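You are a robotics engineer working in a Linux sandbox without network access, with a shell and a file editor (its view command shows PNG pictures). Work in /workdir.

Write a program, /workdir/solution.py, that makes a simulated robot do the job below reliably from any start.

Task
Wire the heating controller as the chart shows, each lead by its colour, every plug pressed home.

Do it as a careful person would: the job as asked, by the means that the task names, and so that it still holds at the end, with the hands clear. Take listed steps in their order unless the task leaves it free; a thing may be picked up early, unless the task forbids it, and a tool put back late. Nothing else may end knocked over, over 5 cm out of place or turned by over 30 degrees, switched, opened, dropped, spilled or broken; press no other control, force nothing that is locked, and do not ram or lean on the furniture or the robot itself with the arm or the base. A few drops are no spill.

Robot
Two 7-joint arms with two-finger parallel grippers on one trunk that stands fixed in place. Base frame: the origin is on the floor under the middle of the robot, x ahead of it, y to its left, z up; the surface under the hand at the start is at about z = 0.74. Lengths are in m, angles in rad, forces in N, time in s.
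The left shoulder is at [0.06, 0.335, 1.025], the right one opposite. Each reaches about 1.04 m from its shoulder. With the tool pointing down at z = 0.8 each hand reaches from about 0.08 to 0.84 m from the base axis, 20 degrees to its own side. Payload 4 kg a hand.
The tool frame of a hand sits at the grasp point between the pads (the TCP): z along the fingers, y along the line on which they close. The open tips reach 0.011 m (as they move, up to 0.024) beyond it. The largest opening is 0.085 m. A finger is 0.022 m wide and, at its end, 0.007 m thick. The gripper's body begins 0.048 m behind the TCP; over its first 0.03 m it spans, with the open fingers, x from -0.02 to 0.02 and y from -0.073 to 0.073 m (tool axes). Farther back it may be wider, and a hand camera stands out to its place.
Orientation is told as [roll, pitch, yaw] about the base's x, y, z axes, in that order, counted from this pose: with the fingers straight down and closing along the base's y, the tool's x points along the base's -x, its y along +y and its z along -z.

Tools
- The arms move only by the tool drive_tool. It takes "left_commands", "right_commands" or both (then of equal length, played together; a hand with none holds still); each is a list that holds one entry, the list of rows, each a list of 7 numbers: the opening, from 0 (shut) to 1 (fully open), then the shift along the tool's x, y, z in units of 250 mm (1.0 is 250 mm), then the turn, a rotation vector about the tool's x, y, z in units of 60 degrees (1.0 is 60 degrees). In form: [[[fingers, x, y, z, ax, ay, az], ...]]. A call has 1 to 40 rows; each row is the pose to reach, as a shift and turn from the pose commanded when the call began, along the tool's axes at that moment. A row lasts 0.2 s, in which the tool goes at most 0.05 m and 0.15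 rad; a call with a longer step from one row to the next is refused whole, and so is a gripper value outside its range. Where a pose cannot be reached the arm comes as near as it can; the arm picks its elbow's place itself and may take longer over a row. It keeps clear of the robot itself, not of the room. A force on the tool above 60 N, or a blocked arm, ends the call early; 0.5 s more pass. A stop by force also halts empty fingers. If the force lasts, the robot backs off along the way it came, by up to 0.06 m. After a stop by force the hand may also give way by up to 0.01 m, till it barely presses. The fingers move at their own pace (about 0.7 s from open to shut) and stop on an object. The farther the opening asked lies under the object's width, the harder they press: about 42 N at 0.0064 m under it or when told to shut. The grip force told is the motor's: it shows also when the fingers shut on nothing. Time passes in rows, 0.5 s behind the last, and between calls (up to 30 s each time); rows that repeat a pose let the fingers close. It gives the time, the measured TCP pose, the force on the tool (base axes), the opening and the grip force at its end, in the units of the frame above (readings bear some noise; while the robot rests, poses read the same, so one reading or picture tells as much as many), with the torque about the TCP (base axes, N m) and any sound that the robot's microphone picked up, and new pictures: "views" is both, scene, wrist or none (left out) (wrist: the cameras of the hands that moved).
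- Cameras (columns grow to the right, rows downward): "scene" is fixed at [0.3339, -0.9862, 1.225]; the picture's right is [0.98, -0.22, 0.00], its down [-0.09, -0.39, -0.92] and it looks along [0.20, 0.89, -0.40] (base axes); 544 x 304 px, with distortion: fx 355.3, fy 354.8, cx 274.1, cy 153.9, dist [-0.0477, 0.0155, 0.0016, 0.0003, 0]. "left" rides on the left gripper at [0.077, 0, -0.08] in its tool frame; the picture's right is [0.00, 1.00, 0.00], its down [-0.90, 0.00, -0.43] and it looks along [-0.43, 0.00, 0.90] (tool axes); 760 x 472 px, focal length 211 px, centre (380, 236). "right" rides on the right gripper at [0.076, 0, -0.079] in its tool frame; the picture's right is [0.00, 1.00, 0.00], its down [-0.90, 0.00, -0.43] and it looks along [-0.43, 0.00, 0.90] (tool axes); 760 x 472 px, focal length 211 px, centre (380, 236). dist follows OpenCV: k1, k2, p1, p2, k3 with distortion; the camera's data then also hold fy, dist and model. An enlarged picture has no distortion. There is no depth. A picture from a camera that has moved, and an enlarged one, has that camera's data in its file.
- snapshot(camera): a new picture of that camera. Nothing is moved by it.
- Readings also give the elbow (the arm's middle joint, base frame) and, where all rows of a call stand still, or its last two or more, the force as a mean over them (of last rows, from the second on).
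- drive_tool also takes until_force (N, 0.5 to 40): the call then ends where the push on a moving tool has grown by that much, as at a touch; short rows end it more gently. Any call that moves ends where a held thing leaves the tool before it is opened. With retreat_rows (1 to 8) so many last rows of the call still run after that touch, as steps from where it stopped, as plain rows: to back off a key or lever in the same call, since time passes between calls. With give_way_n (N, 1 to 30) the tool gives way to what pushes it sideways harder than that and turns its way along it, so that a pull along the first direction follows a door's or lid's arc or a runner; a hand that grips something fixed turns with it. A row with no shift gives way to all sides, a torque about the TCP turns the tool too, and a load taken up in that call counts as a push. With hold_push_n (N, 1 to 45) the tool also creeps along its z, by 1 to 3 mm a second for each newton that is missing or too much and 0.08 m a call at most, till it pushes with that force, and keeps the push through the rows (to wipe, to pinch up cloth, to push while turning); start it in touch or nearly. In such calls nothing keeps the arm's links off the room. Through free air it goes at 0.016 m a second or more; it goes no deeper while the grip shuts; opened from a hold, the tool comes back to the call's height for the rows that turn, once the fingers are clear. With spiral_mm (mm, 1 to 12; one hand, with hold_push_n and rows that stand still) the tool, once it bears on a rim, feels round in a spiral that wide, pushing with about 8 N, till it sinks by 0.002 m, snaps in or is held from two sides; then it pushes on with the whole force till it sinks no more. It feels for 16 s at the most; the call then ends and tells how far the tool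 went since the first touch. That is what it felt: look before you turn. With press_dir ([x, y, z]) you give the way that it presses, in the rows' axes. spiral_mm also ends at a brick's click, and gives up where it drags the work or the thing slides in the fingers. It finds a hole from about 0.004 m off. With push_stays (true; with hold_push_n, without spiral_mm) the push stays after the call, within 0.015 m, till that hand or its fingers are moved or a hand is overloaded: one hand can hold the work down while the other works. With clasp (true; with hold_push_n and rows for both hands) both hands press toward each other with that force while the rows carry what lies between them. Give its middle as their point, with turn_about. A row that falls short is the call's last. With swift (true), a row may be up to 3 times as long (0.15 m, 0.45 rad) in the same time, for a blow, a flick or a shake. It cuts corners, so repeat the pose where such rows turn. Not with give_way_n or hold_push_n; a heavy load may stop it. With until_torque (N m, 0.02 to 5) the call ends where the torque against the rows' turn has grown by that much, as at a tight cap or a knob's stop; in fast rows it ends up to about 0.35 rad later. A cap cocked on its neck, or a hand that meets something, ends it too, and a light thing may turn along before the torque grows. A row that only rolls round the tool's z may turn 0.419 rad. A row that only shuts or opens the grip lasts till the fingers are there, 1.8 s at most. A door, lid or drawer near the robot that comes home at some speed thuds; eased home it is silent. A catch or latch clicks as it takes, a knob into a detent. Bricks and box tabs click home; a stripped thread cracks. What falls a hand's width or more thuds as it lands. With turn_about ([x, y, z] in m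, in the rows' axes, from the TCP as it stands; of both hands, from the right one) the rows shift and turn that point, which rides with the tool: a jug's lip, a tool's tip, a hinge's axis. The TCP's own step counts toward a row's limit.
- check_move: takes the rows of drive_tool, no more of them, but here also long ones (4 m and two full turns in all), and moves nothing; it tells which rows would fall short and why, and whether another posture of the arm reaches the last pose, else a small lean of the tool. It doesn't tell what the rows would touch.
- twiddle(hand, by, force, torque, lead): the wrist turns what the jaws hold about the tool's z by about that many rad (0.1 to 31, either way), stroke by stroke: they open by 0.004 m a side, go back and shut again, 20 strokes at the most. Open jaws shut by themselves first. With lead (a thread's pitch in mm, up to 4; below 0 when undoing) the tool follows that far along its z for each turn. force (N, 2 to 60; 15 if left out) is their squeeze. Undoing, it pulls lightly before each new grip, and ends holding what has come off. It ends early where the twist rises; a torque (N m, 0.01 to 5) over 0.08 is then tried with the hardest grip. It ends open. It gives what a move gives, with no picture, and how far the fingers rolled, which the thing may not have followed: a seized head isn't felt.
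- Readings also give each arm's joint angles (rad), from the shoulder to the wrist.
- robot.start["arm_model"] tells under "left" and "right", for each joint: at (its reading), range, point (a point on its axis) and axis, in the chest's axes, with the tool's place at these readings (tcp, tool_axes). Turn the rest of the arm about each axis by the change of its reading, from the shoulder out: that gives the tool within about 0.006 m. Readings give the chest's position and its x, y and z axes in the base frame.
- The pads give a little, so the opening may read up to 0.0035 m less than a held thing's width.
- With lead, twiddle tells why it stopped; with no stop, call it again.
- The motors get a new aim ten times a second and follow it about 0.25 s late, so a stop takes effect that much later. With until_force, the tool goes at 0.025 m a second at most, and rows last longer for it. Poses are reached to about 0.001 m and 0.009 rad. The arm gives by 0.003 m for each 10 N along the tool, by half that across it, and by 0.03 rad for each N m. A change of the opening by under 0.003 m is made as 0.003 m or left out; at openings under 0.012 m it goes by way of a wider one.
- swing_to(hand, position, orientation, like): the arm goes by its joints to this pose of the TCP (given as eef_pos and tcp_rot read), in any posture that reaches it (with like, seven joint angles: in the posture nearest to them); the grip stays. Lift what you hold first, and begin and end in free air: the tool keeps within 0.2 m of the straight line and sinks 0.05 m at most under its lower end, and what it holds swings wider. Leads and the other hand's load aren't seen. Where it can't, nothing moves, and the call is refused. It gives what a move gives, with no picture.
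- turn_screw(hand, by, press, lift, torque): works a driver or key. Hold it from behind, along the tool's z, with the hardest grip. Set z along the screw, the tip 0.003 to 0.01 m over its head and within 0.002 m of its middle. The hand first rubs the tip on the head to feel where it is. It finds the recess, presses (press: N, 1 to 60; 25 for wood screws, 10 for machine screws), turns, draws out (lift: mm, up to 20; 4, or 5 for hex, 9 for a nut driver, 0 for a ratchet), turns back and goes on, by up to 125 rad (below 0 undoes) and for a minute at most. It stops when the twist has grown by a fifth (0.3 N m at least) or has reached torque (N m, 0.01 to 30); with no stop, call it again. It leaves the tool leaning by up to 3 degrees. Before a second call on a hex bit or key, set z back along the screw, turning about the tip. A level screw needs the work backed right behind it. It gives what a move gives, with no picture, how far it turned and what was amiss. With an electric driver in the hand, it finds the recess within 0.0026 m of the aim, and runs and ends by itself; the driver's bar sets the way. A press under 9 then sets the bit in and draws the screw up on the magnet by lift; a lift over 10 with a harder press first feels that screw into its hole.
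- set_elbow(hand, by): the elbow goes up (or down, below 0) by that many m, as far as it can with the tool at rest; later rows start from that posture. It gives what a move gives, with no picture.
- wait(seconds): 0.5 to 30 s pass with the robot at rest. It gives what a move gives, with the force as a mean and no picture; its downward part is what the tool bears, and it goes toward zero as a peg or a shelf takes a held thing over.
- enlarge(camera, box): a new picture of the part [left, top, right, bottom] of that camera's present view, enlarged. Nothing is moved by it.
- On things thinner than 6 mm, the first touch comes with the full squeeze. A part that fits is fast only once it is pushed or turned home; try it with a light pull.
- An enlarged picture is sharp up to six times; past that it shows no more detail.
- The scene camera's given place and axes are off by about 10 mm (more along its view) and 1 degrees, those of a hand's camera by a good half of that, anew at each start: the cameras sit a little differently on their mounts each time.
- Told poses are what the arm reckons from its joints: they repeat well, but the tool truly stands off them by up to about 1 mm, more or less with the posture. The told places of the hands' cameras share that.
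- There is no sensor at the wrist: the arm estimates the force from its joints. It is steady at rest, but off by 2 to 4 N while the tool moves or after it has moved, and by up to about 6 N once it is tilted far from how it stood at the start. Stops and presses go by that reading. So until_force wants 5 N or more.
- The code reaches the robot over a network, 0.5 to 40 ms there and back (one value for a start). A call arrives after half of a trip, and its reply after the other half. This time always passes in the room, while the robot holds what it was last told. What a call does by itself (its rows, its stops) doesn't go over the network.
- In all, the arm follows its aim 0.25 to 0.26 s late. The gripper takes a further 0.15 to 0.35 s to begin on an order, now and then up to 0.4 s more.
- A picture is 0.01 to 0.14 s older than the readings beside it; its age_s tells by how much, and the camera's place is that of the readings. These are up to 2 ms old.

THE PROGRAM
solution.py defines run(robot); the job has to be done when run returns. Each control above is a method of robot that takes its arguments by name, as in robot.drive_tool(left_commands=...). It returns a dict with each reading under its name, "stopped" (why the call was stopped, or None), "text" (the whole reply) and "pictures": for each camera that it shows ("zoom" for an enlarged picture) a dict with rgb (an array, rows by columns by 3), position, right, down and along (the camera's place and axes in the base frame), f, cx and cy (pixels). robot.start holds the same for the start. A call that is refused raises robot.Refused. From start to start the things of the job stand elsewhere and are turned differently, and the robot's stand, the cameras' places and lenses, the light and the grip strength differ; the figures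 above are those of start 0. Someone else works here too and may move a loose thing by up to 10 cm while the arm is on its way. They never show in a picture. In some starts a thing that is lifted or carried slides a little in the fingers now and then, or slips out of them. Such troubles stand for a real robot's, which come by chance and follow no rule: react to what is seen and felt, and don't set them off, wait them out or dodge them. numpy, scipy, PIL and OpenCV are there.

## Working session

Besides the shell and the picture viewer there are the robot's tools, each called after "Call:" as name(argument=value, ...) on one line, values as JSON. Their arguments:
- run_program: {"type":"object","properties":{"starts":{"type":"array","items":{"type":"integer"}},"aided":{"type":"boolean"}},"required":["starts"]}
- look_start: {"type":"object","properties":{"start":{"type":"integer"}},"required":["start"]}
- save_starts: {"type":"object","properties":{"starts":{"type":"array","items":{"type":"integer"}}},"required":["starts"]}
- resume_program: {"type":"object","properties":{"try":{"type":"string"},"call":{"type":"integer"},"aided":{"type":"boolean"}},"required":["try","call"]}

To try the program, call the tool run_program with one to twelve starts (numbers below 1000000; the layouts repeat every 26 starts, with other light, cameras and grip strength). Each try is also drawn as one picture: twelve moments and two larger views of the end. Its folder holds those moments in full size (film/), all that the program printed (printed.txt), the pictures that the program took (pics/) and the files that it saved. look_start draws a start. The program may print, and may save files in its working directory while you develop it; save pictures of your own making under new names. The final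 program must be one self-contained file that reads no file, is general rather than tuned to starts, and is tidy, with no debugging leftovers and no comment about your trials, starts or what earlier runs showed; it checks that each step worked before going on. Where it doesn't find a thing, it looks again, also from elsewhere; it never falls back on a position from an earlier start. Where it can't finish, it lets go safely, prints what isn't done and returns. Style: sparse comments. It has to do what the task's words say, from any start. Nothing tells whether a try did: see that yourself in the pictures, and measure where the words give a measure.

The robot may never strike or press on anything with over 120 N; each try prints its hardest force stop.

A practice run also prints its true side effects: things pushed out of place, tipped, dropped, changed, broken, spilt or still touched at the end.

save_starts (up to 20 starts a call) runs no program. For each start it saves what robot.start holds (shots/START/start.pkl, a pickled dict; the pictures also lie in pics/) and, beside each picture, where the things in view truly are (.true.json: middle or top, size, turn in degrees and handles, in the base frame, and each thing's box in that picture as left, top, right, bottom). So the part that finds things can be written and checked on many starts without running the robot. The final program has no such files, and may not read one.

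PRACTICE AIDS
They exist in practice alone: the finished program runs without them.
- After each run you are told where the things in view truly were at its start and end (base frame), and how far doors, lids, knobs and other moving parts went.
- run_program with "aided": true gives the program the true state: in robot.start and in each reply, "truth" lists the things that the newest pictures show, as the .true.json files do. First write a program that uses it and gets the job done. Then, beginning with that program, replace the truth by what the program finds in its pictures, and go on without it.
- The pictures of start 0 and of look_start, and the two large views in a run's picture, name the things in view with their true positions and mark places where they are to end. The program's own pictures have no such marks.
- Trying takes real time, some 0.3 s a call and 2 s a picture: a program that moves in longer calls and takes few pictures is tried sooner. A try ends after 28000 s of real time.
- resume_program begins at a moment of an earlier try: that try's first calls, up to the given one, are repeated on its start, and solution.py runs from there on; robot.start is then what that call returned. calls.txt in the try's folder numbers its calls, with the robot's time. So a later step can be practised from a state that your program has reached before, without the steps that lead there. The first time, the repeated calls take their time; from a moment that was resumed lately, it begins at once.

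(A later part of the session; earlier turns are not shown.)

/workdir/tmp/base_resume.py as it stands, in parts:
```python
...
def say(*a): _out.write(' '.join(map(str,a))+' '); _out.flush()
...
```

View /workdir/tmp/a.png

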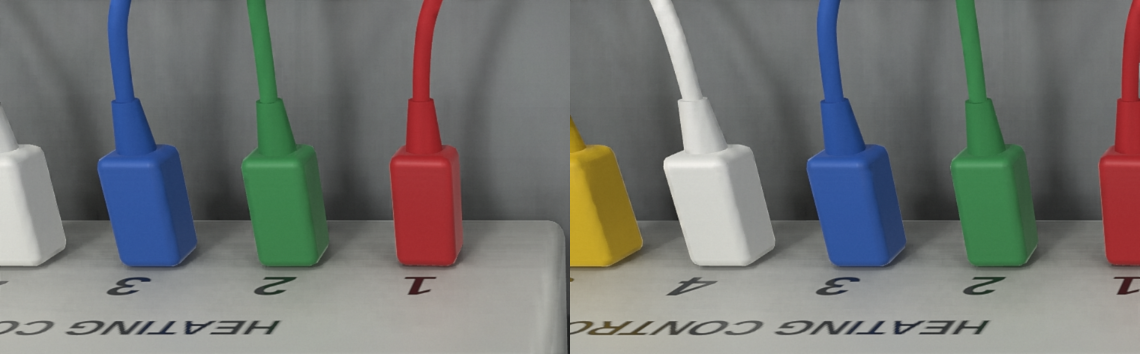

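Call:
run_program(starts=[200521,200548,200575,200602,200629,200656,200683])

```text
start 200521: the program ran to its end; ended at 755 s after 514 calls; force stops 0; side effects: none; picture: runs/053_start200521/film.png
truly, at the start (base frame, m): red lead middle [0.401, 0.23, 0.744]; red lead plug middle [0.534, 0.246, 0.747], turned -99.0 degrees; red lead plug middle [0.524, 0.167, 0.747], turned -100.0 degrees; blue lead middle [0.38, 0.317, 0.744]; blue lead plug middle [0.499, 0.402, 0.747], turned -70.0 degrees; blue lead plug middle [0.51, 0.314, 0.748], turned -67.0 degrees; yellow lead middle [0.456, 0.025, 0.744]; yellow lead plug middle [0.572, 0.101, 0.747], turned -73.0 degrees; yellow lead plug middle [0.591, 0.026, 0.747], turned -74.0 degrees; green lead middle [0.372, -0.073, 0.743]; green lead plug middle [0.51, -0.073, 0.747], turned -108.0 degrees; green lead plug middle [0.486, -0.149, 0.747], turned -107.0 degrees; white lead middle [0.481, -0.054, 0.744]; white lead plug middle [0.617, -0.077, 0.747], turned -112.0 degrees; white lead plug middle [0.58, -0.147, 0.747], turned -117.0 degrees; black lead middle [0.484, -0.323, 0.743]
truly, at the end (base frame, m): red lead middle [0.595, 0.247, 0.767]; red lead plug middle [0.661, 0.395, 0.774], turned -90.0 degrees; red lead plug middle [0.66, 0.085, 0.774], turned -91.0 degrees; blue lead middle [0.596, 0.189, 0.768]; blue lead plug middle [0.661, 0.29, 0.774], turned -90.0 degrees; blue lead plug middle [0.661, 0.017, 0.774], turned 90.0 degrees; yellow lead middle [0.541, 0.073, 0.757]; yellow lead plug middle [0.661, 0.185, 0.774], turned -90.0 degrees; yellow lead plug middle [0.661, -0.051, 0.774], turned -90.0 degrees; green lead middle [0.542, -0.063, 0.755]; green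 lead plug middle [0.661, 0.051, 0.774], turned -90.0 degrees; green lead plug middle [0.661, -0.185, 0.774], turned -90.0 degrees; white lead middle [0.547, -0.149, 0.755]; white lead plug middle [0.661, -0.017, 0.774], turned -90.0 degrees; white lead plug middle [0.661, -0.29, 0.774], turned -91.0 degrees; black lead middle [0.555, -0.24, 0.756]
yellow plug, tank sensor: its cord runs under another lead
red plug, heating pump: its cord runs under another lead
red plug, heating pump: its cord runs under another lead
yellow plug, port 5: its cord runs under another lead
yellow plug, port 5: the fingers met something beside the cord
yellow plug, port 5: its cord runs under another lead
yellow plug, port 5: the fingers met something beside the cord
yellow plug, port 5: its cord runs under another lead
yellow plug, port 5: the fingers met something beside the cord
red plug, heating pump: the plug is not to be seen
green plug, port 2: the fingers met something beside the plug
blue plug, port 3: the plug is not to be seen
All twelve plugs are home.

start 200548: the program ran to its end; ended at 482 s after 303 calls; force stops 0; side effects: none; picture: runs/053_start200548/film.png
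truly, at the start (base frame, m): red lead middle [0.375, 0.123, 0.743]; red lead plug middle [0.512, 0.128, 0.747], turned -105.0 degrees; red lead plug middle [0.492, 0.051, 0.747], turned -105.0 degrees; blue lead middle [0.368, 0.285, 0.743]; blue lead plug middle [0.498, 0.329, 0.747], turned -88.0 degrees; blue lead plug middle [0.501, 0.249, 0.747], turned -88.0 degrees; yellow lead middle [0.461, -0.026, 0.743]; yellow lead plug middle [0.593, 0.011, 0.747], turned -91.0 degrees; yellow lead plug middle [0.592, -0.069, 0.747], turned -91.0 degrees; green lead middle [0.439, -0.297, 0.744]; green lead plug middle [0.575, -0.305, 0.747], turned -111.0 degrees; green lead plug middle [0.548, -0.381, 0.747], turned -110.0 degrees; white lead middle [0.494, -0.269, 0.743]; white lead plug middle [0.581, -0.16, 0.747], turned -60.0 degrees; white lead plug middle [0.624, -0.229, 0.747], turned -60.0 degrees; black lead middle [0.461, -0.422, 0.743]
truly, at the end (base frame, m): red lead middle [0.555, 0.14, 0.754]; red lead plug middle [0.661, 0.295, 0.774], turned -89.0 degrees; red lead plug middle [0.661, -0.015, 0.774], turned -90.0 degrees; blue lead middle [0.547, 0.054, 0.757]; blue lead plug middle [0.661, 0.19, 0.774], turned -90.0 degrees; blue lead plug middle [0.66, -0.083, 0.775], turned -89.0 degrees; yellow lead middle [0.541, -0.034, 0.755]; yellow lead plug middle [0.661, 0.085, 0.774], turned -90.0 degrees; yellow lead plug middle [0.661, -0.151, 0.774], turned -91.0 degrees; green lead middle [0.541, -0.172, 0.755]; green lead plug middle [0.661, -0.049, 0.774], turned -90.0 degrees; green lead plug middle [0.661, -0.285, 0.774], turned -90.0 degrees; white lead middle [0.547, -0.251, 0.755]; white lead plug middle [0.661, -0.117, 0.774], turned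 -90.0 degrees; white lead plug middle [0.661, -0.39, 0.774], turned -90.0 degrees; black lead middle [0.555, -0.339, 0.757]
blue plug, port 3: its cord runs under another lead
All twelve plugs are home.

start 200575: the program ran to its end; ended at 541 s after 335 calls; force stops 0; side effects: none; picture: runs/053_start200575/film.png
truly, at the start (base frame, m): red lead middle [0.513, 0.126, 0.743]; red lead plug middle [0.647, 0.155, 0.747], turned -95.0 degrees; red lead plug middle [0.64, 0.076, 0.747], turned -95.0 degrees; blue lead middle [0.508, 0.28, 0.743]; blue lead plug middle [0.593, 0.388, 0.747], turned -55.0 degrees; blue lead plug middle [0.639, 0.322, 0.747], turned -55.0 degrees; yellow lead middle [0.495, 0.089, 0.744]; yellow lead plug middle [0.629, 0.12, 0.747], turned -94.0 degrees; yellow lead plug middle [0.623, 0.041, 0.747], turned -95.0 degrees; green lead middle [0.459, -0.253, 0.745]; green lead plug middle [0.566, -0.166, 0.747], turned -70.0 degrees; green lead plug middle [0.595, -0.241, 0.748], turned -66.0 degrees; white lead middle [0.508, -0.153, 0.743]; white lead plug middle [0.626, -0.078, 0.747], turned -74.0 degrees; white lead plug middle [0.642, -0.157, 0.747], turned -70.0 degrees; black lead middle [0.536, -0.35, 0.744]
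truly, at the end (base frame, m): red lead middle [0.605, 0.24, 0.755]; red lead plug middle [0.711, 0.395, 0.774], turned -89.0 degrees; red lead plug middle [0.711, 0.085, 0.774], turned -90.0 degrees; blue lead middle [0.597, 0.156, 0.757]; blue lead plug middle [0.711, 0.29, 0.774], turned -90.0 degrees; blue lead plug middle [0.711, 0.017, 0.774], turned -90.0 degrees; yellow lead middle [0.591, 0.067, 0.754]; yellow lead plug middle [0.71, 0.185, 0.774], turned -89.0 degrees; yellow lead plug middle [0.711, -0.051, 0.774], turned -90.0 degrees; green lead middle [0.596, -0.071, 0.755]; green lead plug middle [0.711, 0.051, 0.774], turned -89.0 degrees; green lead plug middle [0.71, -0.184, 0.774], turned -93.0 degrees; white lead middle [0.597, -0.15, 0.756]; white lead plug middle [0.711, -0.017, 0.774], turned -90.0 degrees; white lead plug middle [0.71, -0.29, 0.775], turned -90.0 degrees; black lead middle [0.622, -0.23, 0.764]
blue plug, port 3: its cord runs under another lead
black plug, port 6: no hand can take the plug where it lies
white plug, room thermostat: its cord runs under another lead
All twelve plugs are home.

start 200602: the program ran to its end; ended at 512 s after 329 calls; force stops 0; side effects: none; picture: runs/053_start200602/film.png
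truly, at the start (base frame, m): red lead middle [0.538, 0.131, 0.743]; red lead plug middle [0.65, 0.198, 0.747], turned -69.0 degrees; red lead plug middle [0.68, 0.124, 0.747], turned -69.0 degrees; blue lead middle [0.541, 0.3, 0.743]; blue lead plug middle [0.644, 0.39, 0.747], turned -66.0 degrees; blue lead plug middle [0.677, 0.317, 0.747], turned -66.0 degrees; yellow lead middle [0.49, -0.017, 0.744]; yellow lead plug middle [0.58, 0.086, 0.747], turned -57.0 degrees; yellow lead plug middle [0.623, 0.019, 0.747], turned -58.0 degrees; green lead middle [0.461, -0.215, 0.743]; green lead plug middle [0.595, -0.244, 0.747], turned -119.0 degrees; green lead plug middle [0.556, -0.314, 0.747], turned -119.0 degrees; white lead middle [0.502, -0.069, 0.744]; white lead plug middle [0.639, -0.054, 0.748], turned -101.0 degrees; white lead plug middle [0.622, -0.133, 0.747], turned -99.0 degrees; black lead middle [0.51, -0.364, 0.743]
truly, at the end (base frame, m): red lead middle [0.608, 0.198, 0.756]; red lead plug middle [0.711, 0.345, 0.774], turned -90.0 degrees; red lead plug middle [0.711, 0.035, 0.774], turned -90.0 degrees; blue lead middle [0.597, 0.105, 0.755]; blue lead plug middle [0.711, 0.24, 0.774], turned -89.0 degrees; blue lead plug middle [0.711, -0.033, 0.774], turned -90.0 degrees; yellow lead middle [0.606, -0.02, 0.755]; yellow lead plug middle [0.711, 0.135, 0.774], turned -89.0 degrees; yellow lead plug middle [0.711, -0.101, 0.774], turned -89.0 degrees; green lead middle [0.591, -0.125, 0.756]; green lead plug middle [0.711, 0.001, 0.774], turned -90.0 degrees; green lead plug middle [0.711, -0.235, 0.774], turned -90.0 degrees; white lead middle [0.604, -0.197, 0.756]; white lead plug middle [0.71, -0.067, 0.774], turned -90.0 degrees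; white lead plug middle [0.711, -0.34, 0.774], turned -90.0 degrees; black lead middle [0.605, -0.289, 0.757]
green plug, port 2: its cord runs under another lead
green plug, port 2: the fingers met something beside the cord
red plug, heating pump: its cord runs under another lead
green plug, port 2: its cord runs under another lead
All twelve plugs are home.

start 200629: the program ran to its end; ended at 560 s after 372 calls; force stops 0; side effects: none; picture: runs/053_start200629/film.png
truly, at the start (base frame, m): red lead middle [0.33, 0.14, 0.743]; red lead plug middle [0.456, 0.193, 0.747], turned -84.0 degrees; red lead plug middle [0.464, 0.114, 0.747], turned -84.0 degrees; blue lead middle [0.407, 0.266, 0.743]; blue lead plug middle [0.509, 0.357, 0.747], turned -65.0 degrees; blue lead plug middle [0.543, 0.285, 0.747], turned -65.0 degrees; yellow lead middle [0.434, 0.074, 0.743]; yellow lead plug middle [0.557, 0.147, 0.747], turned -106.0 degrees; yellow lead plug middle [0.535, 0.071, 0.747], turned -106.0 degrees; green lead middle [0.287, -0.121, 0.741]; green lead plug middle [0.423, -0.136, 0.747], turned -113.0 degrees; green lead plug middle [0.392, -0.209, 0.748], turned -113.0 degrees; white lead middle [0.402, -0.174, 0.743]; white lead plug middle [0.511, -0.092, 0.747], turned -70.0 degrees; white lead plug middle [0.539, -0.167, 0.747], turned -70.0 degrees; black lead middle [0.356, -0.433, 0.743]
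truly, at the end (base frame, m): red lead middle [0.506, 0.19, 0.755]; red lead plug middle [0.611, 0.345, 0.774], turned -90.0 degrees; red lead plug middle [0.611, 0.035, 0.774], turned -90.0 degrees; blue lead middle [0.497, 0.103, 0.756]; blue lead plug middle [0.611, 0.24, 0.774], turned -89.0 degrees; blue lead plug middle [0.611, -0.033, 0.774], turned -91.0 degrees; yellow lead middle [0.511, -0.02, 0.758]; yellow lead plug middle [0.611, 0.135, 0.774], turned -90.0 degrees; yellow lead plug middle [0.611, -0.101, 0.774], turned -90.0 degrees; green lead middle [0.491, -0.116, 0.754]; green lead plug middle [0.611, 0.001, 0.774], turned -90.0 degrees; green lead plug middle [0.611, -0.235, 0.774], turned -90.0 degrees; white lead middle [0.497, -0.202, 0.754]; white lead plug middle [0.611, -0.067, 0.774], turned -90.0 degrees; white lead plug middle [0.61, -0.34, 0.774], turned -90.0 degrees; black lead middle [0.505, -0.29, 0.757]
yellow plug, port 5: the plug is under a cord
yellow plug, port 5: the plug is under a cord
yellow plug, port 5: its cord runs under another lead
All twelve plugs are home.

start 200656: the program ran to its end; ended at 482 s after 306 calls; force stops 0; side effects: none; picture: runs/053_start200656/film.png
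truly, at the start (base frame, m): red lead middle [0.499, 0.143, 0.743]; red lead plug middle [0.633, 0.172, 0.747], turned -95.0 degrees; red lead plug middle [0.627, 0.092, 0.747], turned -95.0 degrees; blue lead middle [0.38, 0.3, 0.743]; blue lead plug middle [0.516, 0.316, 0.747], turned -100.0 degrees; blue lead plug middle [0.502, 0.237, 0.747], turned -100.0 degrees; yellow lead middle [0.404, 0.0, 0.743]; yellow lead plug middle [0.541, 0.005, 0.747], turned -105.0 degrees; yellow lead plug middle [0.521, -0.072, 0.747], turned -105.0 degrees; green lead middle [0.391, -0.337, 0.743]; green lead plug middle [0.522, -0.298, 0.747], turned -90.0 degrees; green lead plug middle [0.522, -0.378, 0.747], turned -90.0 degrees; white lead middle [0.48, -0.141, 0.743]; white lead plug middle [0.601, -0.062, 0.747], turned -87.0 degrees; white lead plug middle [0.606, -0.142, 0.747], turned -87.0 degrees; black lead middle [0.448, -0.494, 0.743]
truly, at the end (base frame, m): red lead middle [0.556, 0.139, 0.755]; red lead plug middle [0.661, 0.295, 0.774], turned -90.0 degrees; red lead plug middle [0.661, -0.015, 0.774], turned -90.0 degrees; blue lead middle [0.547, 0.054, 0.756]; blue lead plug middle [0.661, 0.19, 0.774], turned -90.0 degrees; blue lead plug middle [0.661, -0.083, 0.774], turned -90.0 degrees; yellow lead middle [0.541, -0.033, 0.755]; yellow lead plug middle [0.661, 0.085, 0.774], turned -90.0 degrees; yellow lead plug middle [0.661, -0.151, 0.774], turned -90.0 degrees; green lead middle [0.544, -0.162, 0.756]; green lead plug middle [0.661, -0.049, 0.774], turned -90.0 degrees; green lead plug middle [0.661, -0.285, 0.774], turned -90.0 degrees; white lead middle [0.549, -0.265, 0.755]; white lead plug middle [0.661, -0.117, 0.774], turned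 -90.0 degrees; white lead plug middle [0.661, -0.39, 0.774], turned -90.0 degrees; black lead middle [0.555, -0.339, 0.758]
green plug, port 2: its cord runs under another lead
All twelve plugs are home.

start 200683: the program ran to its end; ended at 523 s after 327 calls; force stops 0; side effects: none; picture: runs/053_start200683/film.png
truly, at the start (base frame, m): red lead middle [0.423, 0.215, 0.743]; red lead plug middle [0.539, 0.288, 0.747], turned -75.0 degrees; red lead plug middle [0.56, 0.21, 0.747], turned -75.0 degrees; blue lead middle [0.51, 0.486, 0.743]; blue lead plug middle [0.647, 0.481, 0.747], turned -109.0 degrees; blue lead plug middle [0.621, 0.406, 0.747], turned -109.0 degrees; yellow lead middle [0.533, 0.195, 0.743]; yellow lead plug middle [0.661, 0.243, 0.747], turned -86.0 degrees; yellow lead plug middle [0.666, 0.164, 0.747], turned -86.0 degrees; green lead middle [0.548, -0.237, 0.743]; green lead plug middle [0.632, -0.129, 0.747], turned -61.0 degrees; green lead plug middle [0.671, -0.199, 0.747], turned -61.0 degrees; white lead middle [0.471, 0.053, 0.743]; white lead plug middle [0.606, 0.031, 0.747], turned -116.0 degrees; white lead plug middle [0.571, -0.041, 0.747], turned -116.0 degrees; black lead middle [0.467, -0.271, 0.743]
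truly, at the end (base frame, m): red lead middle [0.606, 0.289, 0.754]; red lead plug middle [0.711, 0.445, 0.774], turned -90.0 degrees; red lead plug middle [0.711, 0.135, 0.774], turned -90.0 degrees; blue lead middle [0.63, 0.206, 0.766]; blue lead plug middle [0.711, 0.34, 0.774], turned -90.0 degrees; blue lead plug middle [0.711, 0.067, 0.774], turned -90.0 degrees; yellow lead middle [0.591, 0.114, 0.754]; yellow lead plug middle [0.711, 0.235, 0.774], turned -90.0 degrees; yellow lead plug middle [0.711, -0.001, 0.774], turned -90.0 degrees; green lead middle [0.594, -0.027, 0.755]; green lead plug middle [0.711, 0.101, 0.774], turned -90.0 degrees; green lead plug middle [0.711, -0.135, 0.774], turned -91.0 degrees; white lead middle [0.598, -0.1, 0.756]; white lead plug middle [0.711, 0.033, 0.774], turned -90.0 degrees; white lead plug middle [0.711, -0.24, 0.774], turned -91.0 degrees; black lead middle [0.605, -0.191, 0.756]
white plug, room thermostat: its cord runs under another lead
red plug, heating pump: its cord runs under another lead
All twelve plugs are home.
```

```bash
cd /workdir && cmp solution.py tmp/solution_051.py && cmp solution.py runs/053_start200683/solution.py && echo same && grep -c "#dev\|say(\|pickle\|open(" solution.py; python3 - <<'EOF'
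import glob,os,cv2,numpy as np
ims=[]
for d in sorted(glob.glob('runs/05[123]_start*')):
    pics=sorted(glob.glob(d+'/pics/*_zoom.png'),key=lambda p:int(os.path.basename(p).split('_')[0]))[-12:]
    pair=np.hstack([cv2.resize(cv2.imread(pics[k])[90:400,270:490],(100,140),interpolation=cv2.INTER_AREA) for k in (2,9)])
    cv2.putText(pair,d[-6:],(60,12),0,0.4,(0,255,255),1); ims.append(pair)
while len(ims)%7: ims.append(ims[0]*0)
grid=np.vstack([np.hstack(ims[i:i+7]) for i in range(0,len(ims),7)])
pics=sorted(glob.glob('runs/053_start200521/pics/*_zoom.png'),key=lambda p:int(os.path.basename(p).split('_')[0]))[-12:]
row=np.hstack([cv2.resize(cv2.imread(pics[k]),(350,217)) for k in (0,1,4,6)])
cv2.imwrite('tmp/a.png',np.vstack([grid,row]))
EOF
cat runs/05[123]_start*/printed.txt | sed 's/^[a-z]* plug, [a-z0-9 ]*: //' | sort | uniq -c | sort -rn; for k in "met something" "slipped"; do echo "$k: $(grep -l "$k" runs/05[123]_start*/printed.txt | wc -l) tries"; done
```

```text
same
0
     47 its cord runs under another lead
     26 All twelve plugs are home.
     13 the plug is under a cord
      5 the fingers met something beside the cord
      4 the fingers met something beside the plug
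      3 the plug is not to be seen
      2 the plug slipped out of the fingers
      2 the cord is not where it was seen
      2 no hand can take the plug where it lies
      2 another plug lies against it
      1 it could be taken by its front only, and was laid in the open
met something: 4 tries
slipped: 2 tries
```

View /workdir/tmp/a.png

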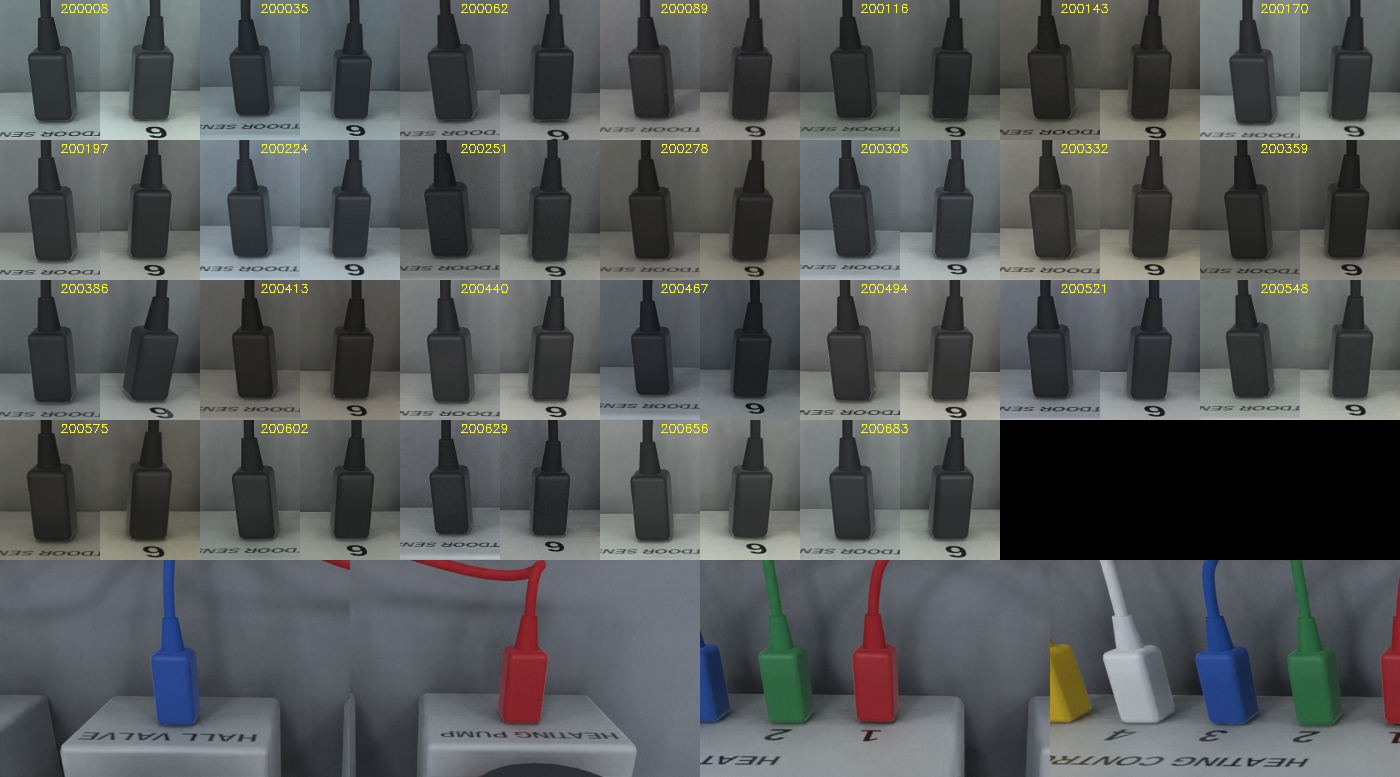

